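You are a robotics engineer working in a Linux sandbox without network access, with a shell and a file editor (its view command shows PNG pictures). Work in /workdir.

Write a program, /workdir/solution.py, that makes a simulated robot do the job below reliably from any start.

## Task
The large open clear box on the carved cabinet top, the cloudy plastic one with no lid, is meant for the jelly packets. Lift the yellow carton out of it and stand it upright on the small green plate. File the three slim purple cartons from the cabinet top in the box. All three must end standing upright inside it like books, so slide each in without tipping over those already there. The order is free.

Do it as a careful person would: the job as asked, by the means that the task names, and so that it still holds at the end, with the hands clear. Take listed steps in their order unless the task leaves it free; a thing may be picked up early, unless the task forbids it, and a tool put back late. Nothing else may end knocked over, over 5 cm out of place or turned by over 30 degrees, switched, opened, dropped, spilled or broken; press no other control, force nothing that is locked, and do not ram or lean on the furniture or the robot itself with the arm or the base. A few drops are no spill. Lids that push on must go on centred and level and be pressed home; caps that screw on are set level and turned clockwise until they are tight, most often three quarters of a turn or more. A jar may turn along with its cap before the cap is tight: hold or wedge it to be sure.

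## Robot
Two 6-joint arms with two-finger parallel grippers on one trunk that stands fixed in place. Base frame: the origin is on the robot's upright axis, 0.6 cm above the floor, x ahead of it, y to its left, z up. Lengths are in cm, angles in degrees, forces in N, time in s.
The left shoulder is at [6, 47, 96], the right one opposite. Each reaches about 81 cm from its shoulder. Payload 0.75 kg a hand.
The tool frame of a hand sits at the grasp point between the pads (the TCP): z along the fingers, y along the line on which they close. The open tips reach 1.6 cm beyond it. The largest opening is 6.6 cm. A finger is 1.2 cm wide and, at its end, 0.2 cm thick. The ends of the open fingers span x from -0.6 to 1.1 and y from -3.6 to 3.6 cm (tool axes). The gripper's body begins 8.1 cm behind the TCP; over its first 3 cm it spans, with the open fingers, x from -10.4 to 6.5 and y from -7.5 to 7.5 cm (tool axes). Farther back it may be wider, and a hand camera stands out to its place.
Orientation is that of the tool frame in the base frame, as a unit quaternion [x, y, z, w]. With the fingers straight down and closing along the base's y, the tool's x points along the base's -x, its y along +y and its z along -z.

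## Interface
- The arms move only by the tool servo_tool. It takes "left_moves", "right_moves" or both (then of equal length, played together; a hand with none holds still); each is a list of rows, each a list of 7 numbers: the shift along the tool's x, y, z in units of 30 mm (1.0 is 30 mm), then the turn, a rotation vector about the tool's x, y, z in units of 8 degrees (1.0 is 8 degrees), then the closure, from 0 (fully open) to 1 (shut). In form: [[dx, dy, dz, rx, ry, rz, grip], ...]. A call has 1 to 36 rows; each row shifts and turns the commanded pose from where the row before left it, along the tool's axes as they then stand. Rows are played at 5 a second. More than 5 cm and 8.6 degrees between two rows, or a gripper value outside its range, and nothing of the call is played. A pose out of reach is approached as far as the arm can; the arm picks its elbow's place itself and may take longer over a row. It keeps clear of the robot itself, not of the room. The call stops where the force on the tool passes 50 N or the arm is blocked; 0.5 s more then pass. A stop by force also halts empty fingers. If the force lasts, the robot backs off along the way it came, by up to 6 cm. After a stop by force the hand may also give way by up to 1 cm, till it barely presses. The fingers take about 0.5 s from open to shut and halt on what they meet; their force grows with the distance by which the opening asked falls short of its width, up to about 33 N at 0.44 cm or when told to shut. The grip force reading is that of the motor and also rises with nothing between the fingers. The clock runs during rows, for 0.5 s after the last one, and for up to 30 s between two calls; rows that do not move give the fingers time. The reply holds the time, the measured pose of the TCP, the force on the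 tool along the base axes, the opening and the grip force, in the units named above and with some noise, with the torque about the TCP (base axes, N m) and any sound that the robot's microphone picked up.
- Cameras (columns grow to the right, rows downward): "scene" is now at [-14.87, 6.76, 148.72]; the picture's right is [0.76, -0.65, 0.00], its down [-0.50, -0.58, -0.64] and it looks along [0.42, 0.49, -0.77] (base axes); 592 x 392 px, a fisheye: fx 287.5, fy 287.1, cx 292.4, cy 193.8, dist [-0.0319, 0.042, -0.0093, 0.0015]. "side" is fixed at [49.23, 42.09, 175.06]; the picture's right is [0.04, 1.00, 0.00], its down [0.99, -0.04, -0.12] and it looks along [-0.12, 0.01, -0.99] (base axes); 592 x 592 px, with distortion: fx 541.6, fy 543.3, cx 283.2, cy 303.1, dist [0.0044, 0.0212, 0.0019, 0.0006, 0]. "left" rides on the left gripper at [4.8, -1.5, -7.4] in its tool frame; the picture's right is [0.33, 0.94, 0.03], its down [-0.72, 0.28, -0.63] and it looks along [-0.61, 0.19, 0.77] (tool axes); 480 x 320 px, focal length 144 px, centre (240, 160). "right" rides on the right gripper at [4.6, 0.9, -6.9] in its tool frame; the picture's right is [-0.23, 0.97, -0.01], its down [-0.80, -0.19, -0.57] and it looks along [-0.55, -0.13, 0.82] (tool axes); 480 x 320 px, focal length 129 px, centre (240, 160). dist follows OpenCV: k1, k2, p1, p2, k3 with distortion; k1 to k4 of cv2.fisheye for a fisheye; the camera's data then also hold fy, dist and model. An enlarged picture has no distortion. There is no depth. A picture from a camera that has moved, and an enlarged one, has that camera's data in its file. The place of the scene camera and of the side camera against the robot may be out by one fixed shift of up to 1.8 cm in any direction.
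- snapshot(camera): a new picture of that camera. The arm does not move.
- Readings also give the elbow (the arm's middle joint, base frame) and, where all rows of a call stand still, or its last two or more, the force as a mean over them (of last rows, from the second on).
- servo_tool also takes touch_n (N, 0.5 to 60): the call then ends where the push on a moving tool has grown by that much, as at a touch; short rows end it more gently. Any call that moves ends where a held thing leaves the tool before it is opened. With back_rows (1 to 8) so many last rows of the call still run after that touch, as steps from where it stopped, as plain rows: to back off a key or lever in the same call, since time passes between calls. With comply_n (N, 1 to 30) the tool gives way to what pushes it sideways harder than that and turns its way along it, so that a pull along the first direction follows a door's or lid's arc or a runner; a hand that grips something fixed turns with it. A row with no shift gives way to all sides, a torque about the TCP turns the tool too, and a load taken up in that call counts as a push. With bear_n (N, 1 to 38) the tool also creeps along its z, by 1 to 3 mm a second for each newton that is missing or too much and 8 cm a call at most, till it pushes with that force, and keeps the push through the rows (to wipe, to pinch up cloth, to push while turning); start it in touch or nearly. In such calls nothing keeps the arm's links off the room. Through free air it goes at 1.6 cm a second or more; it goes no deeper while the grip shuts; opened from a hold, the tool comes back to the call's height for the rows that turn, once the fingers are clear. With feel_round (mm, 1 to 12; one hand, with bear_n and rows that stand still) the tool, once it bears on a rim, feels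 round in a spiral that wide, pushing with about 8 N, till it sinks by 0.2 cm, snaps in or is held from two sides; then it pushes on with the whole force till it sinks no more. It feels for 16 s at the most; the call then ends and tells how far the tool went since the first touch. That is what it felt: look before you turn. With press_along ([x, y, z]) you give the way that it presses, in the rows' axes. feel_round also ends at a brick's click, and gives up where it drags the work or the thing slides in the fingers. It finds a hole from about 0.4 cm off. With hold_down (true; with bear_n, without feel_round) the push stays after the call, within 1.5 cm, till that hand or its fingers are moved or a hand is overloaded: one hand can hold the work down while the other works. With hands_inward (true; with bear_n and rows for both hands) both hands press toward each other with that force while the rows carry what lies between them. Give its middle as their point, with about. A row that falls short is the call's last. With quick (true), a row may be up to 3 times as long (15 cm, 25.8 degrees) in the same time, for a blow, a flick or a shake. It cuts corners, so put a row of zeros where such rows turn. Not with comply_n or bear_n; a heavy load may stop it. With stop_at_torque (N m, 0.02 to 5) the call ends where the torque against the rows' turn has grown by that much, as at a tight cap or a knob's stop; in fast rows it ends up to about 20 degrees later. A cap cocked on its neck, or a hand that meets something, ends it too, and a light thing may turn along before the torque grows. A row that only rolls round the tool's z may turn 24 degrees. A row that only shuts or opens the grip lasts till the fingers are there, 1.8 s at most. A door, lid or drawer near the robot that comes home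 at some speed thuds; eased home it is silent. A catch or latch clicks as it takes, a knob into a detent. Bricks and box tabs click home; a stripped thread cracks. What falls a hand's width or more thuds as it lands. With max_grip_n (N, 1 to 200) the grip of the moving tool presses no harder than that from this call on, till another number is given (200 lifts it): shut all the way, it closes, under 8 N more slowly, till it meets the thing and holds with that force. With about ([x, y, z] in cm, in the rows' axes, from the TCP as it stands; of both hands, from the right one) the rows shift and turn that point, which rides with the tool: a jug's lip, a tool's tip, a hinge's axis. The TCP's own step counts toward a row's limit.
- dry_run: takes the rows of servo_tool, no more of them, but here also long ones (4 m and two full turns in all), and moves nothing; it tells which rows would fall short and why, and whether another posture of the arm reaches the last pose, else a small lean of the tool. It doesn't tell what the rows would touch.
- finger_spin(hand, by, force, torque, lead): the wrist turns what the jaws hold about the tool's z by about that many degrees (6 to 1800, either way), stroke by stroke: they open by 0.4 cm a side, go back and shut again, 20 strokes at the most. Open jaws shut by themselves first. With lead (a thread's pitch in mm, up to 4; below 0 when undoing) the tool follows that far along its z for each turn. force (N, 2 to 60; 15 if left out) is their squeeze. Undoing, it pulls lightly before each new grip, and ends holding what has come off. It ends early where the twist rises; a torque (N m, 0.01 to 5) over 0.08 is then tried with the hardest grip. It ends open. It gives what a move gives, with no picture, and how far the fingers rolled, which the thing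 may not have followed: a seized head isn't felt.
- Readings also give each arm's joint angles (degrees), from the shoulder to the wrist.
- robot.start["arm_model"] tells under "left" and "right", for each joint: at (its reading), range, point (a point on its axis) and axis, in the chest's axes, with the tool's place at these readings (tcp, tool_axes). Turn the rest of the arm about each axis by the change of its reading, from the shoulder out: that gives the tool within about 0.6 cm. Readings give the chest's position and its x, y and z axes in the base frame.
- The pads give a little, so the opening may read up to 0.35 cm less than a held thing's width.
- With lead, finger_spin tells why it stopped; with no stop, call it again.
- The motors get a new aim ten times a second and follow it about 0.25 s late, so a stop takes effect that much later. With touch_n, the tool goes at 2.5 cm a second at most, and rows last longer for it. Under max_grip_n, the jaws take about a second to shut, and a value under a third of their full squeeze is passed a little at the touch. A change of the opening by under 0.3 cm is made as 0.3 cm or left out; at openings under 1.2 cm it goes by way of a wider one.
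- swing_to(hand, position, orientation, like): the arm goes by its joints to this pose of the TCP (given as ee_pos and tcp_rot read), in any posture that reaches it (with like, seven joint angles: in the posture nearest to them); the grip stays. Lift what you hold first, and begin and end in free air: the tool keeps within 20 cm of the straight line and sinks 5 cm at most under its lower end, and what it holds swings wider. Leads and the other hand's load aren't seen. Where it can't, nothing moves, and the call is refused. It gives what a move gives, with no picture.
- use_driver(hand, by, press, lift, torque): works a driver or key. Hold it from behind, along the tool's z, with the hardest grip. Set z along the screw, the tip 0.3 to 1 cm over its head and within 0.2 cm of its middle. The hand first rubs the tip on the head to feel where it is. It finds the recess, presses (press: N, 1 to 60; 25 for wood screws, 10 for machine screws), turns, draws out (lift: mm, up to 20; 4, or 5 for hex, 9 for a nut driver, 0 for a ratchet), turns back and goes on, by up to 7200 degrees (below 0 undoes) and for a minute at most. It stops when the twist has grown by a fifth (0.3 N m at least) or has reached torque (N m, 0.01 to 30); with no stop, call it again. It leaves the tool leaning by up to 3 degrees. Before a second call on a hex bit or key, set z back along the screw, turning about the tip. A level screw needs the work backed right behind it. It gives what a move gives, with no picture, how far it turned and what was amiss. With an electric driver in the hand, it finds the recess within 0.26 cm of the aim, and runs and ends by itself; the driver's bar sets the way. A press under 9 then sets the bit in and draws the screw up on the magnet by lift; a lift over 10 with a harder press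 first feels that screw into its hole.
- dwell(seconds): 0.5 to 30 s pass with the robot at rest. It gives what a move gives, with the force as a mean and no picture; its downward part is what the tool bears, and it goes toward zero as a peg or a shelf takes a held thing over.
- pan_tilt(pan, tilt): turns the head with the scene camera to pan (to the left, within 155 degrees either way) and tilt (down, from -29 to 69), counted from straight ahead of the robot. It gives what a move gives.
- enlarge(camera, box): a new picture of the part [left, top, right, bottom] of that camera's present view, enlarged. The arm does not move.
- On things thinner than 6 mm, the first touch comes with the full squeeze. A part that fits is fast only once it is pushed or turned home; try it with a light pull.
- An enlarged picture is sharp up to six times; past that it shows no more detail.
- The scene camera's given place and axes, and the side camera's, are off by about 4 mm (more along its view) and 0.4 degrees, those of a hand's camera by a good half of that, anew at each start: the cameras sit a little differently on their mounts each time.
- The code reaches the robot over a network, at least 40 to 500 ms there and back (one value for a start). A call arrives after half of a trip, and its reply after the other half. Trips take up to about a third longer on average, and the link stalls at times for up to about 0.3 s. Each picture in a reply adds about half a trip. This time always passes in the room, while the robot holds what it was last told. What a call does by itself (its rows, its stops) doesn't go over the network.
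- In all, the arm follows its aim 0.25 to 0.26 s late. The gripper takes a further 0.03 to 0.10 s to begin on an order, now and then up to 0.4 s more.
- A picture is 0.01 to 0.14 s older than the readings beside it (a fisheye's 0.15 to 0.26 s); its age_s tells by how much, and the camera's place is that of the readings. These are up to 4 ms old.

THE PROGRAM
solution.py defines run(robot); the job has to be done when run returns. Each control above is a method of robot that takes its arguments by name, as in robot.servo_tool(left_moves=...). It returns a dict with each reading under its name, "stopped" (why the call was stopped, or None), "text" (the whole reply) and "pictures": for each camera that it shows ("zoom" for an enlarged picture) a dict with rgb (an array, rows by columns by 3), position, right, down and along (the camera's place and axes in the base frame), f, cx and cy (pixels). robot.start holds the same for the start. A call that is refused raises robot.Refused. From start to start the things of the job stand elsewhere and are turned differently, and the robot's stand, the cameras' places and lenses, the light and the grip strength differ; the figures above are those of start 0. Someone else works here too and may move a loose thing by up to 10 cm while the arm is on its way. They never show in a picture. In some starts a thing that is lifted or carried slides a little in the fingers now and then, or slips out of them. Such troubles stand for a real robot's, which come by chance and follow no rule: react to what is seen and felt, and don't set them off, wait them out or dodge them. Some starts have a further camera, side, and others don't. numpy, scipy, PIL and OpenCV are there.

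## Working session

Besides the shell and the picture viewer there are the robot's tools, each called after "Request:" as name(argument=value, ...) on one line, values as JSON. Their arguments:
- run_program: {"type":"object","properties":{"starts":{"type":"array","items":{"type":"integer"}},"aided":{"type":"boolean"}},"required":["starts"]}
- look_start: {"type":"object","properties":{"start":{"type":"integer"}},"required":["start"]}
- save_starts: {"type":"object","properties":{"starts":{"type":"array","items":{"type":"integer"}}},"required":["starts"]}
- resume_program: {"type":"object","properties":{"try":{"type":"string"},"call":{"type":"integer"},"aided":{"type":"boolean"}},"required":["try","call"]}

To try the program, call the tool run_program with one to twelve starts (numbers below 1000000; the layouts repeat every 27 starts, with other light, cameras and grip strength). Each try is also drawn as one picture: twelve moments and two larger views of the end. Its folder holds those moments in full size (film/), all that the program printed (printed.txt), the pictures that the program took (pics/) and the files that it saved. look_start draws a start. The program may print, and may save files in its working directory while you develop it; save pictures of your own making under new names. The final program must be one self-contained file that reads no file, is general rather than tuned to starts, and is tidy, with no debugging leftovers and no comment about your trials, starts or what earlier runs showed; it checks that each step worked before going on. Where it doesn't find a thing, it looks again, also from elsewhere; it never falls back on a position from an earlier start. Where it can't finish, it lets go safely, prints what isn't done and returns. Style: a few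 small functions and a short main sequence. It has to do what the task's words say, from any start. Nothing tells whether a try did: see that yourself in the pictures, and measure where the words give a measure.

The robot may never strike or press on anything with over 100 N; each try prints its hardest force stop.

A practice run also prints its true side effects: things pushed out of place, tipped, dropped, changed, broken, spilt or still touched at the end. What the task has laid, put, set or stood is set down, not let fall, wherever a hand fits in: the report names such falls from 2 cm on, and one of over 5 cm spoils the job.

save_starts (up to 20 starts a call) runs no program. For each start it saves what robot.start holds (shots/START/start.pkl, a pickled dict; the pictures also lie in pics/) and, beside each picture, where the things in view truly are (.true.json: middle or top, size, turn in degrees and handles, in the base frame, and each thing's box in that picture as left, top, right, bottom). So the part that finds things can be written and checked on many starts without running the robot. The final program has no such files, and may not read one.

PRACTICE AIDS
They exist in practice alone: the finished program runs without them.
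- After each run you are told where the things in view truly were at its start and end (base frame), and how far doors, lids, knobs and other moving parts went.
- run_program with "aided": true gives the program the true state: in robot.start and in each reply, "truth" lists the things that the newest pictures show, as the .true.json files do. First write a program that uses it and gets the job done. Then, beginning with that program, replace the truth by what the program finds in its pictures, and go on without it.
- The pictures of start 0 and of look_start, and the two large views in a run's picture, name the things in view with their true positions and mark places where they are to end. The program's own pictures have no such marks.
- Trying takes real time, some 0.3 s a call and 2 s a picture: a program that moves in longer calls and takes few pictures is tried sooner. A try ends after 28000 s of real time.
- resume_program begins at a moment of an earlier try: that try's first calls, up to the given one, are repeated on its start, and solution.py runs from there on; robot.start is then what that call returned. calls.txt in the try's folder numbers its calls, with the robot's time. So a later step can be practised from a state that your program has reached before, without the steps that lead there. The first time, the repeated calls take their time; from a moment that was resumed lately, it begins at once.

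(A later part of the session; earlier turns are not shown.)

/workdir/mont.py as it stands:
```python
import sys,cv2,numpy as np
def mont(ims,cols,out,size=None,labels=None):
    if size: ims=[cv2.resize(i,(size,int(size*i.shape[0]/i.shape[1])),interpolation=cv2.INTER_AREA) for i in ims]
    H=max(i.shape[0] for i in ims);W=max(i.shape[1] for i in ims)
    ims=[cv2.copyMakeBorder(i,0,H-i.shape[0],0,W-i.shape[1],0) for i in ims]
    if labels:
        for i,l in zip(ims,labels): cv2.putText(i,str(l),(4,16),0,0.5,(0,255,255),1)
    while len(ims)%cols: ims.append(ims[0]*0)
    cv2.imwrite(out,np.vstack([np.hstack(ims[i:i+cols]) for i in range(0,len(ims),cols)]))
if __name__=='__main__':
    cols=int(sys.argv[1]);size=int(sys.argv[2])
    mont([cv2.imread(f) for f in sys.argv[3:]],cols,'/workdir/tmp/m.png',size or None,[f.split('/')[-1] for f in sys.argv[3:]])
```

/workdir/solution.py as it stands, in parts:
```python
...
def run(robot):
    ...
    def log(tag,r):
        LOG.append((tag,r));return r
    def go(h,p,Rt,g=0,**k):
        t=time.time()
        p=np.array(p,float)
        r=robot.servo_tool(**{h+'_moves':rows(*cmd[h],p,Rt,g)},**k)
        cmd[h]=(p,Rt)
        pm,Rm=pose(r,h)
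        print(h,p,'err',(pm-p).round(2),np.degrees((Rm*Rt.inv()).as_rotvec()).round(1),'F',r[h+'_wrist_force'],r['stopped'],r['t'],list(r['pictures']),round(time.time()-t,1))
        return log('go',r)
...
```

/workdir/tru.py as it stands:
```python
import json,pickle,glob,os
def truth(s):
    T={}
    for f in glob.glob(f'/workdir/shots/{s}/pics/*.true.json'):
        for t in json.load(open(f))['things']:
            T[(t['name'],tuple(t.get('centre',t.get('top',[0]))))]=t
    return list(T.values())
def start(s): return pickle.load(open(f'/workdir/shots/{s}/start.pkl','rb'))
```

View /workdir/tmp/m0.png

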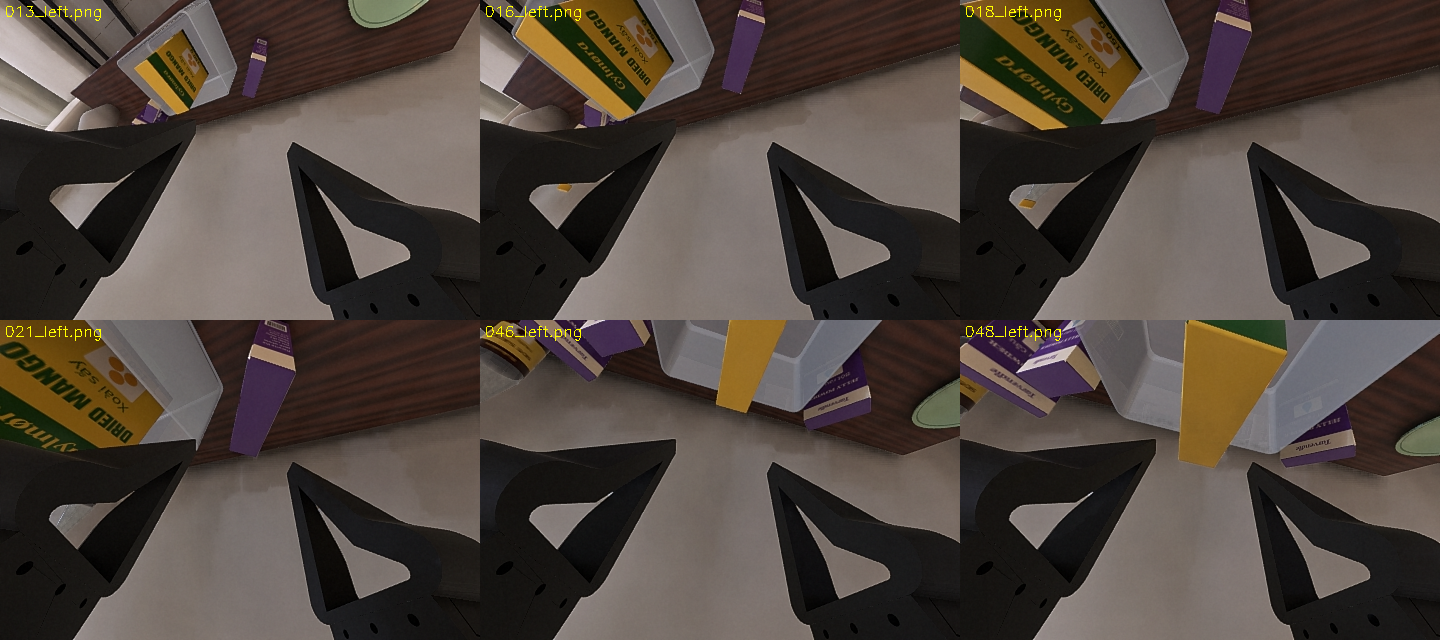

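View /workdir/tmp/m.png

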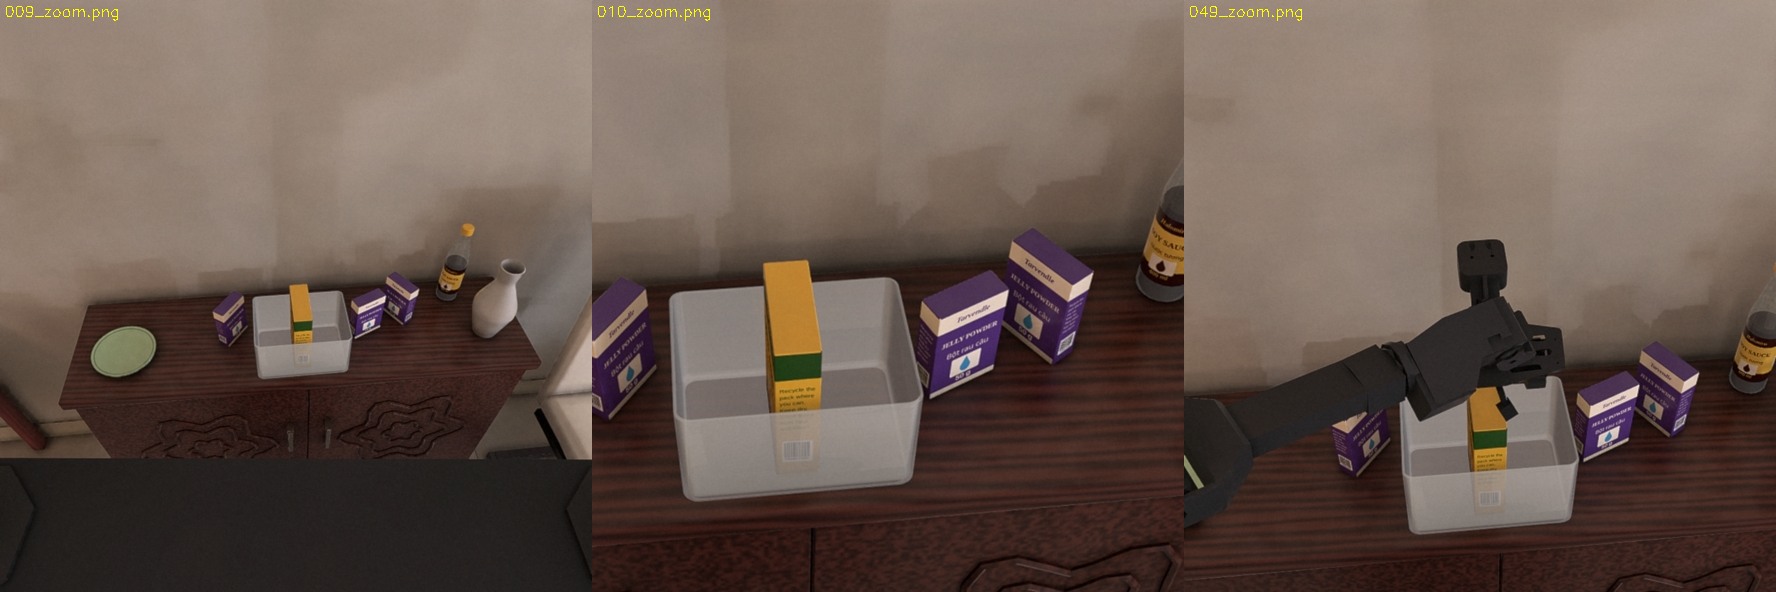

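```bash
cd /workdir && cat > e1.py <<'E'
import pickle,numpy as np,cv2
from scipy.spatial.transform import Rotation as R
from scipy.optimize import least_squares
from scipy import ndimage as ni
from tru import *
L=pickle.load(open('runs/003_start1/log.pkl','rb'))
T=truth(1)
def corners(t):
    l,w,h=t['size'];a=np.radians(t['yaw']);c=np.array(t['centre'])
    u=np.array([np.cos(a),np.sin(a),0]);v=np.array([-np.sin(a),np.cos(a),0])
    return np.array([c+i*l/2*u+j*w/2*v+[0,0,h/2] for i,j in((1,1),(-1,1),(-1,-1),(1,-1))])
def proj(p,X,x=np.zeros(6),c=None):
    M=np.array([p['right'],p['down'],p['along']]);pos=p['position']
    if c is not None:
        r=R.from_rotvec(np.radians(x[3:]));M=r.apply(M);pos=c+r.apply(pos-c)+x[:3]
    q=(X-pos)@M.T
    return q[:,:2]/q[:,2:]*p['f']+[p['cx'],p['cy']]
for tag,r in L:
    if tag!='left':continue
    p=r['pictures']['left'];im=np.log(cv2.GaussianBlur(p['rgb'].astype(np.float32),(0,0),.7)+5)
    print([k for k in r if k.startswith('left_ee')],p['position'])
    if 'left_ee_pos' in r: tcp=np.array(r['left_ee_pos'])
    else: tcp=np.array([q for t_,q in L[:[id(q) for _,q in L].index(id(r))] if t_=='go'][-1]['left_ee_pos'])
    for name,mask in(('jelly',(im[...,2]-im[...,1]>.3)),('dried',(im[...,2]-im[...,1]<-.6)&(im[...,0]>np.log(150)))):
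        t=min([t for t in T if t['name'].startswith(name)],key=lambda t:np.linalg.norm(np.array(t['centre'])-tcp))
        C=corners(t);uv=proj(p,C)
        lab,n=ni.label(ni.binary_opening(mask,iterations=2))
        m=uv.mean(0).astype(int)
        if not(0<=m[0]<480 and 0<=m[1]<320):continue
        d,ix=ni.distance_transform_edt(lab==0,return_indices=True)
        k=lab[ix[0][m[1],m[0]],ix[1][m[1],m[0]]]
        reg=(ni.binary_dilation(lab==k,iterations=2)&mask).astype(np.uint8)
        cs=max(cv2.findContours(reg,0,1)[0],key=len)[:,0]+.5
        cs=cs[cs[:,1]>2]
        def res(x):
            q=proj(p,C,x,tcp).astype(np.float32)
            return np.r_[[cv2.pointPolygonTest(q,tuple(c),True)-.5 for c in cs],x[:3]/1,x[3:]/5]
        s=least_squares(res,np.zeros(6)+.01,loss='soft_l1',diff_step=None,jac=lambda x:np.array([(res(x+e*.01)-res(x-e*.01))/.02 for e in np.eye(6)]).T)
        print('  ',name,(cs.mean(0)-uv.mean(0)).round(0),s.x.round(2),np.median(abs(s.fun)).round(2))
E
python3 e1.py
```

```text
[] [ 43.37  23.2  105.81]
   jelly [ 3. -1.] [-0.91  0.3  -0.12 -2.18 -1.67  0.55] 0.27
   dried [ 3. -4.] [ 0.11  1.05 -0.36 -3.81  0.24  0.07] 0.21
[] [50.03 19.34 95.62]
   jelly [ 4. -2.] [-0.47  0.08 -0.03 -2.02 -1.78  0.94] 0.24
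   dried [ 1. -7.] [-0.1   0.57 -0.08 -2.87 -0.19  1.12] 0.2
[] [50.53 19.06 89.84]
   jelly [ 3. -3.] [-0.06 -0.15  0.1  -0.58 -0.27  1.3 ] 0.25
   dried [18.  3.] [-1.1   0.52 -0.11 -2.75  1.91 -1.84] 0.29
[] [50.69 18.99 86.09]
   jelly [ 3. -4.] [-0.1  -0.23  0.07  1.26 -0.8   1.75] 0.25
[] [44.22 -1.33 95.11]
   jelly [-3.  4.] [-1.   -3.85  0.87  8.49 -2.26  4.21] 0.9
   dried [-4. 43.] [-1.01 -0.33  1.13 -1.73 -1.01 -0.02] 0.25
[] [44.23 -1.3  88.15]
   jelly [2. 6.] [-0.62 -1.07 -1.    1.63 -1.58  0.35] 0.27
   dried [ 20. -56.] [-0.08 -0.37 -0.23  0.1   0.04 -0.22] 3.65
```

```bash
cd /workdir && cat > lib0.py <<'E'
import numpy as np, pickle, time, os, sys
from scipy.spatial.transform import Rotation as R
LOG=[]
def pose(r,h): return np.array(r[h+'_ee_pos']),R.from_quat(r[h+'_tcp_rot'])
def rows(p0,R0,p1,R1,g,step=3.0,ang=7):
    rv=(R0.inv()*R1).as_rotvec()
    n=max(1,int(np.ceil(max(np.linalg.norm(p1-p0)/step,np.degrees(np.linalg.norm(rv))/ang))))
    out=[];Rc=R0
    for i in range(n):
        out.append([*(Rc.inv().apply((p1-p0)/n)/3),*(np.degrees(rv)/n/8),g]);Rc=Rc*R.from_rotvec(rv/n)
    return [[float(x) for x in r] for r in out]
def ori(yaw,pitch=0,roll=0):
    return R.from_euler('ZXY',[yaw,roll,180-pitch],degrees=True)
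class B:
    def __init__(s,robot): s.robot=robot;s.r=robot.start;s.g={'left':0,'right':0}
    def go(s,h,p,Rt,step=3.,still=0,quiet=False,**k):
        p=np.array(p,float)
        rr=rows(*pose(s.r,h),p,Rt,s.g[h],step)+[[0]*6+[s.g[h]]]*still
        s.r=r=s.robot.servo_tool(**{h+'_moves':rr},**k)
        if not quiet:s.say(h,p,Rt)
    def say(s,h,p,Rt):
        r=s.r;pm,Rm=pose(r,h)
        print(h[0],np.round(p,1),'err',(pm-p).round(2),'F',r[h+'_wrist_force'],r[h+'_opening'],r[h+'_grasp_force'],r['stopped'],r['t'])
    def rel(s,h,d,n=1,still=0,**k):
        p,Rt=pose(s.r,h)
        s.r=s.robot.servo_tool(**{h+'_moves':[[*map(float,Rt.inv().apply(d)/3/n),0,0,0,s.g[h]]]*n+[[0]*6+[s.g[h]]]*still},**k)
        s.say(h,p,Rt)
    def grip(s,h,g,**k):
        s.g[h]=g;s.rel(h,[0,0,0],**k)
    def snap(s,c,tag=''):
        r=s.robot.snapshot(camera=c);LOG.append((tag,c,r['pictures'][c],{k:v for k,v in s.r.items() if k!='pictures'},r.get('truth')));return r['pictures'][c]
    def zoom(s,c,box,tag=''):
        r=s.robot.enlarge(camera=c,box=[int(b) for b in box]);LOG.append((tag,c,r['pictures']['zoom'],{k:v for k,v in s.r.items() if k!='pictures'},r.get('truth')));return r['pictures']['zoom']
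    def at(s,cam,X,rad,tag='',c='scene'):
        q=np.array([cam['right'],cam['down'],cam['along']])@(np.array(X)-cam['position'])
        th=np.arctan2(np.hypot(*q[:2]),q[2])
        if c=='side':th=np.tan(th)
        uv=q[:2]/np.hypot(*q[:2])*th*cam['f']+[cam['cx'],cam['cy']]
        r=rad/np.linalg.norm(q)*cam['f']
        return s.zoom(c,[*(uv-r),*(uv+r)],tag)
E
cat lib0.py > solution.py; cat >> solution.py <<'E'
def run(robot):
    b=B(robot)
    b.go('left',[35,20,112],ori(0));b.go('right',[35,-40,112],ori(0))
    robot.pan_tilt(pan=0,tilt=45);cam=b.snap('scene')
    X=np.array([35,0,104.])
    # hand square to the camera's ray
    b.go('left',[35,15,110],ori(0))
    X=np.array([24,12,100.])
    for yaw,pitch,roll in((20,-42,0),(-70,0,-42)):
        Rt=ori(yaw,pitch,roll)
        b.go('left',X,Rt,still=3);b.at(cam,X-Rt.apply([0,0,7]),14,'hand')
    b.go('left',[35,20,105],ori(0),still=3)
    p,Rt=pose(b.r,'left')
    for d in(58,59,59.5,60,60.4):
        print(d,robot.dry_run(left_moves=rows(p,Rt,np.array([6+d*.8,47-d*.6,76]),Rt,0,step=100))['text'])
    for h,c,yaw,N in(('left',[57.6,7.6],-3,12),('right',[50.2,-30.8],8,20)):
        Rt=ori(yaw,35 if h=='left' else 0)
        b.go(h,[*c,92],Rt,still=0)
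        for i in range(3):
            b.r=robot.dwell(seconds=.5);b.say(h,[*c,92],Rt)
        b.go(h,[*c,87],Rt,still=2);b.snap(h,'pre')
        b.go(h,[*c,81],Rt,1.5,still=2);b.snap(h,'in')
        b.grip(h,1,max_grip_n=N);b.snap(h,'held')
        b.go(h,[*c,91],Rt,1.5,still=2);b.snap(h,'held');print(b.r['text'] if h=='left' else '')
        b.go(h,[*c,83],Rt,1.5,still=2)
        for i in range(8): b.rel(h,[0,0,-.5])
        b.snap(h,'down')
        b.go(h,[*c,88],Rt,1.5,still=2)
        b.go(h,[*c,83.5],Rt,1.5,still=2)
        b.rel(h,[0,0,-4.5],n=15,touch_n=3)
        b.grip(h,.35);b.snap(h,'rel')
        b.go(h,[*c,92],Rt,1.5,still=2);b.grip(h,0)
    Rt=ori(-7,35);c=[54.5,-9.1];h='right'
    b.go('left',[35,30,105],ori(0))
    b.go(h,[50,-30,98],Rt);b.go(h,[*c,97],Rt,still=2);b.go(h,[*c,93],Rt,still=2);b.snap(h,'pre');b.go(h,[*c,86.5],Rt,1.5,still=2)
    b.grip(h,1,max_grip_n=200);b.snap(h,'held');b.grip(h,0);b.go(h,[*c,97],Rt,still=2)
    pickle.dump(LOG,open('log.pkl','wb'))
E
```

```text
(no output)
```

Request:
run_program(starts=[25], aided=true)

```text
start 25: the program ran to its end; ended at 124 s after 83 calls; force stops 0; side effects: none; picture: runs/004_start25/film.png
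truly, at the start (base frame, cm): dried mango box middle [54.5, -9.1, 80.2], turned 173.0 degrees; small plate middle [64.3, 22.5, 72.0], turned 0.0 degrees; jelly powder box middle [57.6, 7.6, 77.0], turned 177.0 degrees; jelly powder box middle [59.9, -35.0, 77.0], turned -105.0 degrees; jelly powder box middle [50.2, -30.8, 77.0], turned -172.0 degrees; food box middle [54.5, -9.1, 77.3], turned -97.0 degrees
truly, at the end (base frame, cm): dried mango box middle [54.3, -9.9, 80.2], turned 172.0 degrees; small plate middle [64.3, 22.5, 72.0], turned 0.0 degrees; jelly powder box middle [59.5, 7.4, 77.0], turned 168.0 degrees; jelly powder box middle [59.9, -35.0, 77.0], turned -105.0 degrees; jelly powder box middle [52.3, -29.9, 77.0], turned -176.0 degrees; food box middle [54.5, -9.3, 77.3], turned -97.0 degrees
truly, parts that move: carved cabinet left door turns from 0 (shut) to 100 (open) degrees: 0 at the start, 0 to 0 on the way, 0 at the end; carved cabinet right door turns from 0 (shut) to 100 (open) degrees: 0 at the start, 0 to 0 on the way, 0 at the end
e 69.5
r [ 50.2 -30.8  92. ] err [-0.19 -0.19  0.1 ] F [-14.1, -6.1, 0.1] 6.59 0.0 None 70.9
r [ 50.2 -30.8  87. ] err [0.39 0.17 0.35] F [1.3, -0.4, 4.7] 6.59 0.1 None 72.6
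r [ 50.2 -30.8  81. ] err [0.07 0.07 0.04] F [2.7, 0.2, 5.5] 6.59 0.0 None 75.4
r [ 50.3 -30.7  81. ] err [-0.13 -0.03 -0.32] F [-3.3, -0.5, 2.7] 3.06 18.5 None 78.2
r [ 50.2 -30.8  91. ] err [-0.39 -0.07 -1.93] F [-0.7, 1.1, -9.8] 3.06 18.8 None 81.5

r [ 50.2 -30.8  83. ] err [0.79 0.23 2.23] F [2.9, 1.6, 4.0] 3.06 19.0 None 84.3
r [ 51.  -30.6  85.2] err [ 0.04 -0.01 -0.42] F [2.2, 1.0, 5.4] 3.06 18.7 None 85.4
r [ 51.  -30.6  84.8] err [-0.07 -0.03 -0.57] F [2.1, 1.4, 4.0] 3.06 18.6 None 86.5
r [ 51.  -30.6  84.2] err [ 0.06  0.01 -0.46] F [2.7, 0.5, 5.1] 3.06 18.7 None 87.6
r [ 51.  -30.6  83.8] err [-0.05 -0.03 -0.59] F [-0.4, 0.2, 3.7] 3.06 18.4 None 88.7
r [ 51.  -30.6  83.2] err [ 0.03  0.01 -0.46] F [2.8, 1.0, 5.0] 3.06 17.7 None 89.7
r [ 51.  -30.6  82.7] err [-0.03 -0.01 -0.5 ] F [2.6, 1.0, 4.3] 3.06 18.4 None 90.8
r [ 51.  -30.6  82.2] err [ 0.04  0.01 -0.5 ] F [0.8, 0.7, 3.6] 3.06 18.3 None 91.9
r [ 51.  -30.6  81.7] err [ 0.04  0.   -0.52] F [2.6, 1.2, 4.2] 3.06 18.4 None 92.9
r [ 50.2 -30.8  88. ] err [-0.66 -0.24 -2.25] F [0.8, 0.4, -9.1] 3.04 18.4 None 95.8
r [ 50.2 -30.8  83.5] err [0.61 0.2  1.82] F [6.3, 2.5, 3.5] 3.04 18.6 None 97.4
r [ 50.8 -30.6  85.3] err [-0.01  0.01 -0.28] F [2.2, 1.1, -2.4] 3.04 18.7 stopped in row 4 (right hand): the force on the tool changed by as much as was asked; the commanded pose now lies on the row's line, as far along as the tool got 99.1
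r [ 50.8 -30.6  85. ] err [-0.09 -0.03 -0.03] F [2.2, -0.5, -1.0] 4.24 0.1 None 100.5
r [ 50.2 -30.8  92. ] err [-0.39 -0.06 -1.1 ] F [-0.7, 0.1, -8.2] 4.24 0.2 None 103.4
r [ 49.8 -30.9  90.9] err [-0.03  0.02  0.06] F [6.8, 2.7, -5.6] 6.59 0.0 None 104.7
l [ 35.  30. 105.] err [ 0.21 -0.17 -0.2 ] F [11.0, -7.8, 2.3] 6.59 0.0 None 108.0
r [ 50. -30.  98.] err [0.19 0.08 0.45] F [13.1, 7.4, -0.5] 6.59 0.0 None 110.1
r [54.5 -9.1 97. ] err [-0.22 -0.05  1.37] F [-15.6, -16.4, -4.1] 6.59 0.1 None 113.0
r [54.5 -9.1 93. ] err [0.02 0.17 0.5 ] F [1.1, 3.4, 5.4] 6.59 0.0 None 114.7
r [54.5 -9.1 86.5] err [-0.03  0.04 -0.01] F [2.7, 3.3, 5.6] 6.59 0.1 None 117.6
r [54.5 -9.1 86.5] err [-0.01 -0.03 -0.05] F [3.9, 4.8, 5.5] 3.84 29.1 None 119.4
r [54.5 -9.1 86.4] err [-0.01  0.   -0.04] F [2.1, 3.9, 3.8] 6.59 0.0 None 121.4
r [54.5 -9.1 97. ] err [-0.1  -0.14 -2.78] F [-0.5, 0.7, -7.7] 6.59 0.0 None 123.5
```

```bash
cd /workdir; head -64 runs/004_start25/printed.txt | grep -v '^right_\|^chest\|^head' | cut -c1-190; P=runs/004_start25/pics; python3 mont.py 2 0 $P/*zoom.png; cp tmp/m.png tmp/m0.png; python3 mont.py 4 400 $(ls $P/*{left,right}.png | grep -v 000_|sort)
```

```text
l [ 35.  20. 112.] err [ 0.22 -0.2  -1.02] F [0.6, -0.9, -7.8] 6.59 0.1 None 2.1
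r [ 35. -40. 112.] err [ 0.11 -0.01 -0.71] F [4.5, 1.4, -4.2] 6.59 0.1 None 4.9
l [ 35.  15. 110.] err [-0.46  0.58  1.47] F [-11.0, 12.0, -8.6] 6.59 0.1 None 8.4
l [ 24.  12. 100.] err [ 0.19 -0.43  0.27] F [1.3, -1.7, 4.8] 6.59 0.0 None 11.3
l [ 24.  12. 100.] err [ 0.04 -0.08 -0.23] F [-3.5, 1.2, 0.9] 6.59 0.1 None 16.0
l [ 35.  20. 105.] err [-0.01  0.08 -0.77] F [-4.9, 5.8, -7.4] 6.59 0.0 None 20.5
58 every row is in reach
59 every row is in reach
59.5 every row is in reach
60 left hand would fall short: row 1 (row 1: joint 2 at its end (1 is at the shoulder); short by 0.8 cm and 0.0 degrees; no clear posture reaches the last pose from here; it does with the to
60.4 left hand would fall short: row 1 (row 1: joint 2 at its end (1 is at the shoulder); short by 1.2 cm and 0.0 degrees; no clear posture reaches the last pose from here; it does with the 
l [57.6  7.6 92. ] err [-0.1   0.18  0.7 ] F [-16.3, 14.9, -0.9] 6.59 0.0 None 25.3
l [57.6  7.6 92. ] err [-0.03  0.1   0.76] F [-16.3, 16.2, -0.7] 6.59 0.2 None 26.7
l [57.6  7.6 92. ] err [-0.03  0.1   0.76] F [-17.5, 16.1, -0.5] 6.59 0.0 None 28.1
l [57.6  7.6 92. ] err [-0.03  0.1   0.76] F [-17.2, 16.4, -0.6] 6.59 0.1 None 29.5
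l [57.6  7.6 87. ] err [ 0.27 -0.29  0.46] F [3.3, -3.5, 6.6] 6.59 0.0 None 31.2
l [57.6  7.6 81. ] err [0.03 0.02 0.06] F [1.4, -2.2, 5.2] 6.59 0.1 None 34.0
l [57.6  7.6 81.1] err [-0.07  0.03 -0.15] F [-9.3, 8.9, 3.9] 3.12 9.9 None 38.0
l [57.6  7.6 91. ] err [-0.34  0.1  -3.55] F [0.6, -2.1, -9.1] 3.1 9.6 None 41.2
t: 41.2
left_ee_pos: [57.26, 7.7, 87.45]
left_tcp_rot: [0.033, 0.959, 0.01, 0.281]
left_wrist_force: [0.6, -2.1, -9.1]
left_mean force: [1.32, -1.28, -9.69]
left_ft_torque: [-0.14, -0.28, -0.14]
left_opening: 3.1
left_grasp_force: 9.6
left_joint angles: [44.2, 50.8, 0.0, 50.9, -26.7, 56.6, 50.8]
left_elbow: [25.39, 28.2, 110.29]
left joints allow a turn about the tool's z of: [220.0, -120.0]
l [57.6  7.6 83. ] err [ 0.33 -0.46  2.67] F [6.4, -7.6, 2.3] 3.1 10.0 None 43.7
l [57.9  7.1 85.7] err [ 0.05 -0.04 -0.04] F [4.7, -4.7, 3.1] 3.1 10.1 None 44.8
l [58.   7.1 85.6] err [ 0.05  0.03 -0.19] F [2.6, -2.9, 4.7] 3.1 10.1 None 45.9
l [58.   7.1 85.4] err [ 0.03 -0.04 -0.5 ] F [1.1, -1.4, 4.5] 3.1 10.0 None 47.0
l [58.1  7.1 84.9] err [ 0.02 -0.01 -0.4 ] F [1.9, -3.2, 4.3] 3.1 9.9 None 48.1
l [58.1  7.1 84.5] err [ 0.01  0.   -0.49] F [2.7, -3.8, 4.7] 3.1 9.8 None 49.2
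l [58.1  7.1 84. ] err [-0.04  0.02 -0.47] F [2.8, -2.8, 4.2] 3.1 9.7 None 50.3
l [58.   7.1 83.6] err [ 0.03  0.01 -0.53] F [2.1, -2.5, 4.5] 3.1 10.1 None 51.3
l [58.1  7.1 83. ] err [-0.08  0.08 -0.82] F [-7.1, 6.6, 4.7] 3.1 10.0 None 52.4
l [57.6  7.6 88. ] err [-0.38  0.39 -3.06] F [-0.5, 0.3, -8.3] 3.1 9.8 None 55.1
l [57.6  7.6 83.5] err [ 0.39 -0.13  1.84] F [9.6, -10.1, -0.3] 3.1 9.6 None 56.7
l [58.   7.5 85.3] err [ 0.05  0.01 -0.24] F [-10.7, 9.9, -2.1] 3.1 10.1 stopped in row 5 (left hand): the force on the tool changed by as much as was asked; the commanded pose now lies on t
l [58.   7.5 85.1] err [ 0.01 -0.01  0.01] F [7.7, -7.6, 0.7] 4.3 0.0 None 59.9
l [57.6  7.6 92. ] err [-0.11  0.17 -1.54] F [0.0, 0.5, -6.7] 4.3 0.0 None 62.8
l [57.5  7.8 90.5] err [ 0.02 -0.15 -0.03] F [22.1, -21.9, -0.6] 6.59 0.0 None 64.1
r [ 50.2 -30.8  92. ] err [-0.26 -0.25  0.15] F [-14.9, -5.2, -0.5] 6.59 0.0 None 66.8
r [ 50.2 -30.8  92. ] err [-0.19 -0.19  0.1 ] F [-14.1, -5.8, -0.7] 6.59 0.2 None 68.2
r [ 50.2 -30.8  92. ] err [-0.19 -0.19  0.1 ] F [-14.1, -5.6, -1.3] 6.59 0.0 None 69.5
r [ 50.2 -30.8  92. ] err [-0.19 -0.19  0.1 ] F [-14.1, -6.1, 0.1] 6.59 0.0 None 70.9
r [ 50.2 -30.8  87. ] err [0.39 0.17 0.35] F [1.3, -0.4, 4.7] 6.59 0.1 None 72.6
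r [ 50.2 -30.8  81. ] err [0.07 0.07 0.04] F [2.7, 0.2, 5.5] 6.59 0.0 None 75.4
r [ 50.3 -30.7  81. ] err [-0.13 -0.03 -0.32] F [-3.3, -0.5, 2.7] 3.06 18.5 None 78.2
```

View /workdir/tmp/m0.png

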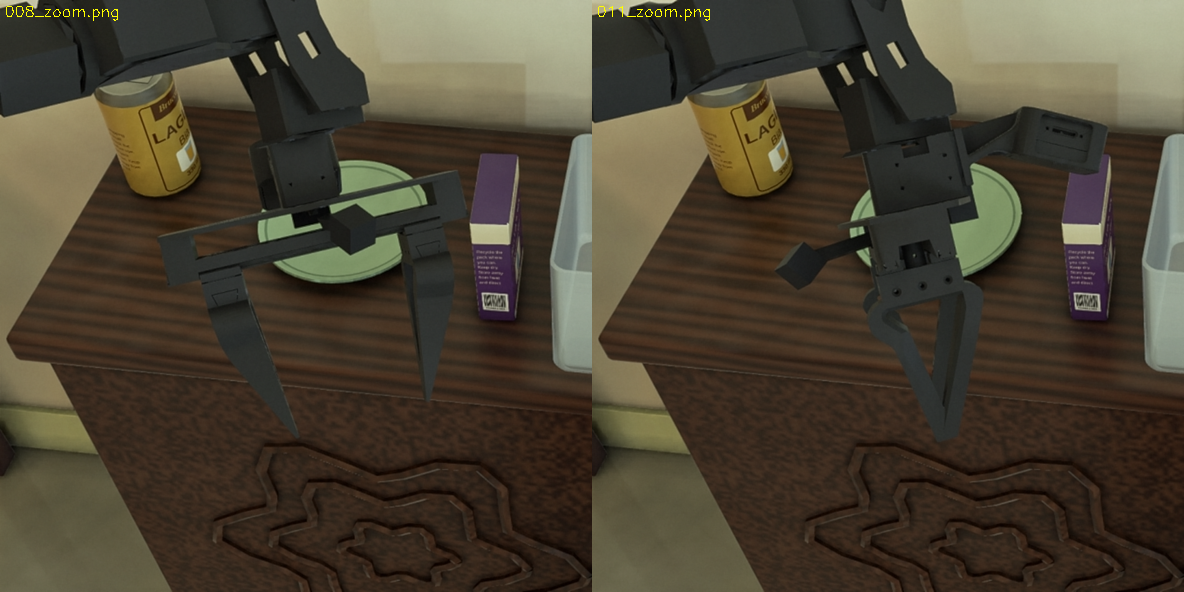

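View /workdir/tmp/m.png

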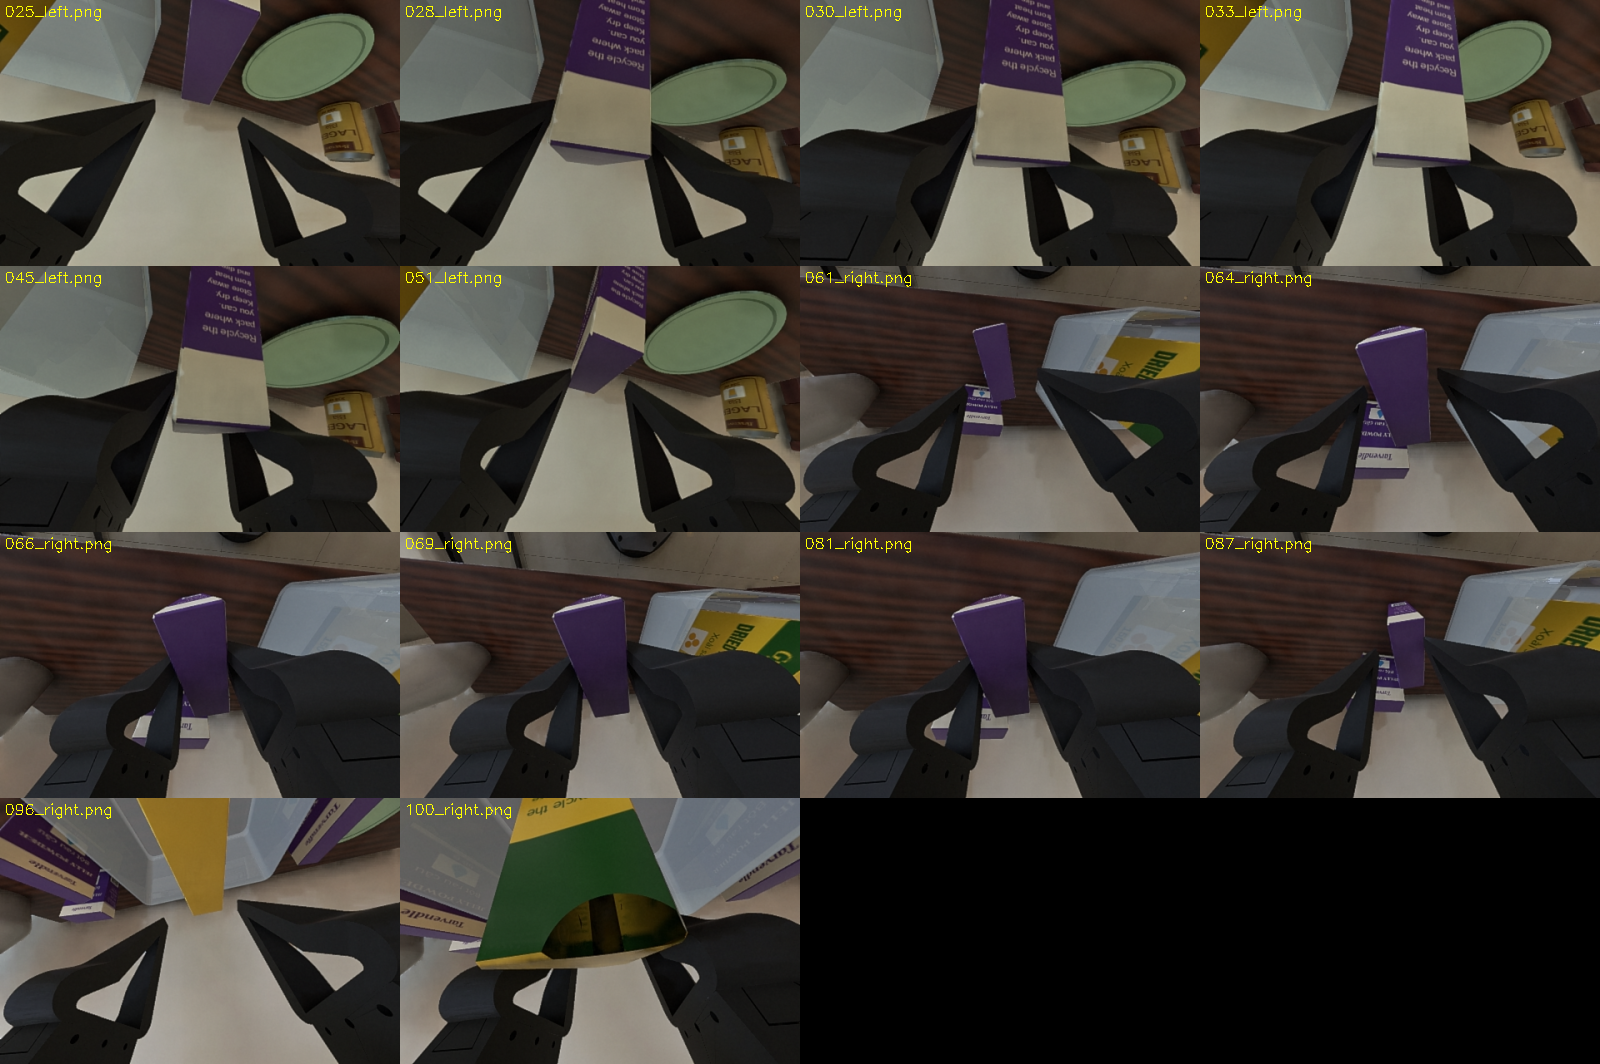

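```bash
cd /workdir && cat lib0.py > solution.py; cat >> solution.py <<'E'
def run(robot):
    b=B(robot)
    T=robot.start['truth']
    def both(goals):
        rr={h+'_moves':rows(*pose(b.r,h),np.array(p,float),Rt,0,4.8,8) for h,(p,Rt) in goals.items()}
        n=max(map(len,rr.values()))
        b.r=robot.servo_tool(**{k:v+[[0]*7]*(n-len(v)) for k,v in rr.items()})
    both({h:(pose(b.r,h)[0]+[-3,0,10],ori(0,10)) for h in('left','right')})
    both({'left':([32,47,122],ori(0,30)),'right':([32,-47,122],ori(0,30))})
    box=[t for t in T if t['name'].startswith('dried')][0]['centre']
    robot.pan_tilt(pan=10,tilt=48);b.snap('scene','first')
    pan=np.degrees(np.arctan2(box[1],box[0]+21))
    robot.pan_tilt(pan=float(pan),tilt=50);cam=b.snap('scene','second')
    r=.62*cam['f']
    b.zoom('scene',[cam['cx']-r,cam['cy']-r/2,cam['cx']+r,cam['cy']+r/2],'wide')
    T=LOG[-1][-1]
    for t in T:
        if t['name'][:5] in('jelly','small'): b.at(cam,t['centre'],17,t['name'][:5])
    b.at(cam,box,19,'box')
    if 'side' in robot.start['pictures']: b.snap('side','side')
    pickle.dump(LOG,open('log.pkl','wb'))
E
```

```text
(no output)
```

Request:
run_program(starts=[0,1,2,3,4,5,6,7,8,9,10,11], aided=true)

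```text
start 0: the program ran to its end; ended at 14 s after 13 calls; force stops 0; side effects: none; picture: runs/005_start0/film.png
truly, at the start (base frame, cm): dried mango box middle [42.9, 41.0, 74.9], turned -176.0 degrees; small plate middle [40.9, 75.5, 67.2], turned 155.0 degrees; jelly powder box middle [36.6, 57.6, 71.9], turned 167.0 degrees; jelly powder box middle [41.8, 9.0, 71.9], turned -151.0 degrees; jelly powder box middle [56.6, 23.6, 71.9], turned -150.0 degrees; vase middle [48.4, -10.7, 76.6], turned -172.0 degrees; food box middle [42.9, 41.0, 72.2], turned -86.0 degrees; winter melon tea can middle [58.2, 60.7, 72.9], turned 149.0 degrees
truly, at the end (base frame, cm): dried mango box middle [42.9, 41.0, 74.9], turned -176.0 degrees; small plate middle [40.9, 75.5, 67.2], turned 155.0 degrees; jelly powder box middle [36.6, 57.6, 71.9], turned 167.0 degrees; jelly powder box middle [41.8, 9.0, 71.9], turned -151.0 degrees; jelly powder box middle [56.6, 23.6, 71.9], turned -150.0 degrees

start 1: the program ran to its end; ended at 12 s after 13 calls; force stops 0; side effects: none; picture: runs/005_start1/film.png
truly, at the start (base frame, cm): dried mango box middle [52.1, 0.2, 73.6], turned -174.0 degrees; small plate middle [50.9, 40.5, 66.1], turned -77.0 degrees; jelly powder box middle [56.9, 16.3, 70.7], turned 149.0 degrees; jelly powder box middle [63.7, -23.5, 70.7], turned 39.0 degrees; jelly powder box middle [58.7, -15.1, 70.7], turned -60.0 degrees; food box middle [52.1, 0.2, 71.0], turned -84.0 degrees; vase middle [58.9, -44.3, 75.2], turned 149.0 degrees; soy sauce bottle middle [70.7, -37.5, 76.0], turned -127.0 degrees
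truly, at the end (base frame, cm): dried mango box middle [52.1, 0.2, 73.6], turned -174.0 degrees; small plate middle [50.9, 40.5, 66.1], turned -77.0 degrees; jelly powder box middle [56.9, 16.3, 70.7], turned 149.0 degrees; jelly powder box middle [63.7, -23.5, 70.7], turned 39.0 degrees; jelly powder box middle [58.7, -15.1, 70.7], turned -60.0 degrees

start 2: the program ran to its end; ended at 10 s after 13 calls; force stops 0; side effects: none; picture: runs/005_start2/film.png
truly, at the start (base frame, cm): dried mango box middle [55.2, 7.5, 76.2], turned -177.0 degrees; small plate middle [60.4, 38.9, 68.5], turned 143.0 degrees; jelly powder box middle [60.1, 23.7, 73.2], turned -126.0 degrees; jelly powder box middle [61.5, -28.1, 73.2], turned -43.0 degrees; jelly powder box middle [49.6, -9.7, 73.2], turned -34.0 degrees; food box middle [55.2, 7.5, 73.6], turned -87.0 degrees; toilet roll middle [68.4, -15.2, 72.7], turned 156.0 degrees; vase middle [60.1, -38.9, 77.9], turned -173.0 degrees
truly, at the end (base frame, cm): dried mango box middle [55.2, 7.5, 76.2], turned -177.0 degrees; small plate middle [60.4, 38.9, 68.5], turned 143.0 degrees; jelly powder box middle [60.1, 23.7, 73.2], turned -126.0 degrees; jelly powder box middle [61.5, -28.1, 73.2], turned -43.0 degrees; jelly powder box middle [49.6, -9.7, 73.2], turned -34.0 degrees

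start 3: the program ran to its end; ended at 11 s after 13 calls; force stops 0; side effects: none; picture: runs/005_start3/film.png
truly, at the start (base frame, cm): dried mango box middle [45.8, 47.1, 73.2], turned -140.0 degrees; small plate middle [24.5, 71.8, 65.8], turned -79.0 degrees; jelly powder box middle [32.1, 57.4, 70.3], turned 46.0 degrees; food box top [45.8, 47.1, 65.2], turned -50.0 degrees; jelly powder box middle [54.3, 32.4, 70.3], turned 48.0 degrees; jelly powder box middle [42.8, 27.3, 70.3], turned 177.0 degrees; food box middle [45.8, 47.1, 70.6], turned -50.0 degrees; plum wine bottle middle [66.3, 24.3, 76.3], turned -154.0 degrees
truly, at the end (base frame, cm): dried mango box middle [45.8, 47.1, 73.2], turned -140.0 degrees; small plate middle [24.5, 71.8, 65.8], turned -79.0 degrees; jelly powder box middle [32.1, 57.4, 70.3], turned 46.0 degrees; jelly powder box middle [54.3, 32.4, 70.3], turned 48.0 degrees; jelly powder box middle [42.8, 27.3, 70.3], turned 177.0 degrees

start 4: the program ran to its end; ended at 8 s after 13 calls; force stops 0; side effects: none; picture: runs/005_start4/film.png
truly, at the start (base frame, cm): dried mango box middle [39.5, -5.2, 66.9], turned 177.0 degrees; small plate middle [41.1, 21.8, 60.1], turned 1.0 degrees; jelly powder box middle [41.9, 10.4, 64.2], turned 8.0 degrees; jelly powder box middle [39.6, -30.4, 64.2], turned 88.0 degrees; jelly powder box middle [41.4, -22.1, 64.2], turned -33.0 degrees; food box middle [39.5, -5.2, 64.5], turned -93.0 degrees; fish sauce bottle middle [46.8, -52.0, 71.3], turned -135.0 degrees; vase middle [33.8, -55.4, 68.3], turned 143.0 degrees
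truly, at the end (base frame, cm): dried mango box middle [39.5, -5.2, 66.9], turned 177.0 degrees; small plate middle [41.1, 21.8, 60.1], turned 1.0 degrees; jelly powder box middle [41.9, 10.4, 64.2], turned 8.0 degrees; jelly powder box middle [39.6, -30.4, 64.2], turned 88.0 degrees; jelly powder box middle [41.4, -22.1, 64.2], turned -33.0 degrees

start 5: the program ran to its end; ended at 6 s after 13 calls; force stops 0; side effects: none; picture: runs/005_start5/film.png
truly, at the start (base frame, cm): dried mango box middle [51.8, 6.4, 84.7], turned -178.0 degrees; small plate middle [58.9, 46.0, 76.1], turned -163.0 degrees; jelly powder box middle [45.2, 27.0, 81.3], turned 89.0 degrees; jelly powder box middle [54.3, -30.0, 81.3], turned 135.0 degrees; jelly powder box middle [60.0, -17.5, 81.3], turned 14.0 degrees; food box middle [51.8, 6.4, 81.7], turned -88.0 degrees
truly, at the end (base frame, cm): dried mango box middle [51.8, 6.4, 84.7], turned -178.0 degrees; small plate middle [58.9, 46.0, 76.1], turned -163.0 degrees; jelly powder box middle [45.2, 27.0, 81.3], turned 89.0 degrees; food box top [51.8, 6.4, 75.5], turned -88.0 degrees; jelly powder box middle [54.3, -30.0, 81.3], turned 135.0 degrees; jelly powder box middle [60.0, -17.5, 81.3], turned 14.0 degrees

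start 6: the program ran to its end; ended at 8 s after 13 calls; force stops 0; side effects: none; picture: runs/005_start6/film.png
truly, at the start (base frame, cm): dried mango box middle [48.0, 54.0, 84.9], turned -134.0 degrees; small plate middle [16.0, 77.9, 76.2], turned 33.0 degrees; jelly powder box middle [23.0, 57.0, 81.5], turned 63.0 degrees; jelly powder box middle [75.6, 29.3, 81.5], turned 20.0 degrees; jelly powder box middle [55.1, 34.2, 81.5], turned -175.0 degrees; food box middle [48.0, 54.0, 81.9], turned -44.0 degrees
truly, at the end (base frame, cm): dried mango box middle [48.0, 54.0, 84.9], turned -134.0 degrees; small plate middle [16.0, 77.9, 76.2], turned 33.0 degrees; jelly powder box middle [23.0, 57.0, 81.5], turned 63.0 degrees; jelly powder box middle [75.6, 29.3, 81.5], turned 20.0 degrees; jelly powder box middle [55.1, 34.2, 81.5], turned -175.0 degrees

start 7: the program ran to its end; ended at 11 s after 13 calls; force stops 0; side effects: none; picture: runs/005_start7/film.png
truly, at the start (base frame, cm): dried mango box middle [50.4, 4.9, 70.7], turned 173.0 degrees; small plate middle [58.4, 30.4, 63.4], turned 85.0 degrees; jelly powder box middle [60.7, 20.6, 67.8], turned 12.0 degrees; food box top [50.4, 4.9, 62.9], turned -97.0 degrees; jelly powder box middle [57.6, -24.4, 67.8], turned 157.0 degrees; jelly powder box middle [53.5, -13.0, 67.8], turned 21.0 degrees; food box middle [50.4, 4.9, 68.1], turned -97.0 degrees; vase middle [47.9, -38.7, 72.2], turned -157.0 degrees; soy sauce bottle middle [58.7, -43.0, 73.0], turned -78.0 degrees
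truly, at the end (base frame, cm): dried mango box middle [50.4, 4.9, 70.7], turned 173.0 degrees; small plate middle [58.4, 30.4, 63.4], turned 85.0 degrees; jelly powder box middle [60.7, 20.6, 67.8], turned 12.0 degrees; food box top [50.4, 4.9, 62.9], turned -97.0 degrees; jelly powder box middle [57.6, -24.4, 67.8], turned 157.0 degrees; jelly powder box middle [53.5, -13.0, 67.8], turned 21.0 degrees

start 8: the program ran to its end; ended at 10 s after 13 calls; force stops 0; side effects: none; picture: runs/005_start8/film.png
truly, at the start (base frame, cm): dried mango box middle [46.1, 6.2, 66.2], turned -173.0 degrees; small plate middle [32.9, 33.7, 59.6], turned 36.0 degrees; jelly powder box middle [41.7, 19.9, 63.6], turned -170.0 degrees; food box top [46.1, 6.2, 59.0], turned -83.0 degrees; jelly powder box middle [50.7, -23.9, 63.6], turned -140.0 degrees; jelly powder box middle [35.1, -13.6, 63.6], turned 29.0 degrees; food box middle [46.1, 6.2, 63.9], turned -83.0 degrees; vase middle [49.5, -43.4, 67.7], turned -168.0 degrees; beaker middle [41.6, -53.9, 63.2], turned -33.0 degrees
truly, at the end (base frame, cm): dried mango box middle [46.1, 6.2, 66.2], turned -173.0 degrees; small plate middle [32.9, 33.7, 59.6], turned 36.0 degrees; jelly powder box middle [41.7, 19.9, 63.6], turned -170.0 degrees; food box top [46.1, 6.2, 59.0], turned -83.0 degrees; jelly powder box middle [50.7, -23.9, 63.6], turned -140.0 degrees; jelly powder box middle [35.1, -13.6, 63.6], turned 29.0 degrees

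start 9: the program ran to its end; ended at 7 s after 13 calls; force stops 0; side effects: none; picture: runs/005_start9/film.png
truly, at the start (base frame, cm): dried mango box middle [50.8, -4.5, 73.7], turned 178.0 degrees; small plate middle [58.0, 30.8, 66.2], turned 166.0 degrees; jelly powder box middle [51.4, 17.7, 70.8], turned -157.0 degrees; food box top [50.8, -4.5, 65.6], turned -92.0 degrees; jelly powder box middle [54.9, -37.4, 70.8], turned 47.0 degrees; jelly powder box middle [57.6, -22.6, 70.8], turned -116.0 degrees; food box middle [50.8, -4.5, 71.1], turned -92.0 degrees; kitchen roll middle [61.8, -56.4, 75.4], turned 131.0 degrees; vase middle [45.5, -60.6, 75.4], turned -165.0 degrees; sesame jar middle [47.8, 51.7, 69.8], turned -134.0 degrees
truly, at the end (base frame, cm): dried mango box middle [50.8, -4.5, 73.7], turned 178.0 degrees; small plate middle [58.0, 30.8, 66.2], turned 166.0 degrees; jelly powder box middle [51.4, 17.7, 70.8], turned -157.0 degrees; food box top [50.8, -4.5, 65.6], turned -92.0 degrees; jelly powder box middle [54.9, -37.4, 70.8], turned 47.0 degrees; jelly powder box middle [57.6, -22.6, 70.8], turned -116.0 degrees

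start 10: the program ran to its end; ended at 7 s after 13 calls; force stops 0; side effects: none; picture: runs/005_start10/film.png
truly, at the start (base frame, cm): dried mango box middle [54.5, -4.7, 78.3], turned 176.0 degrees; small plate middle [58.3, 33.2, 70.4], turned -142.0 degrees; jelly powder box middle [52.2, 12.8, 75.2], turned 150.0 degrees; food box top [54.5, -4.7, 69.8], turned -94.0 degrees; jelly powder box middle [61.4, -22.7, 75.2], turned 124.0 degrees; jelly powder box middle [50.2, -24.0, 75.2], turned -178.0 degrees; food box middle [54.5, -4.7, 75.5], turned -94.0 degrees
truly, at the end (base frame, cm): dried mango box middle [54.5, -4.7, 78.3], turned 176.0 degrees; small plate middle [58.3, 33.2, 70.4], turned -142.0 degrees; jelly powder box middle [52.2, 12.8, 75.2], turned 150.0 degrees; food box top [54.5, -4.7, 69.8], turned -94.0 degrees; jelly powder box middle [61.4, -22.7, 75.2], turned 124.0 degrees; jelly powder box middle [50.2, -24.0, 75.2], turned -178.0 degrees

start 11: the program ran to its end; ended at 7 s after 13 calls; force stops 0; side effects: none; picture: runs/005_start11/film.png
truly, at the start (base frame, cm): dried mango box middle [53.3, 0.7, 74.1], turned -177.0 degrees; small plate middle [63.1, 25.6, 66.6], turned 3.0 degrees; jelly powder box middle [49.1, 17.4, 71.2], turned -162.0 degrees; food box top [53.3, 0.7, 66.0], turned -87.0 degrees; jelly powder box middle [58.8, -31.0, 71.2], turned 173.0 degrees; jelly powder box middle [59.3, -25.2, 71.2], turned -6.0 degrees; vase middle [59.7, -43.9, 75.7], turned -124.0 degrees; food box middle [53.3, 0.7, 71.5], turned -87.0 degrees; plum wine bottle middle [70.6, -50.3, 78.2], turned 13.0 degrees
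truly, at the end (base frame, cm): dried mango box middle [53.3, 0.7, 74.1], turned -177.0 degrees; small plate middle [63.1, 25.6, 66.6], turned 3.0 degrees; jelly powder box middle [49.1, 17.4, 71.2], turned -162.0 degrees; food box top [53.3, 0.7, 66.0], turned -87.0 degrees; jelly powder box middle [58.8, -31.0, 71.2], turned 173.0 degrees; jelly powder box middle [59.3, -25.2, 71.2], turned -6.0 degrees
```

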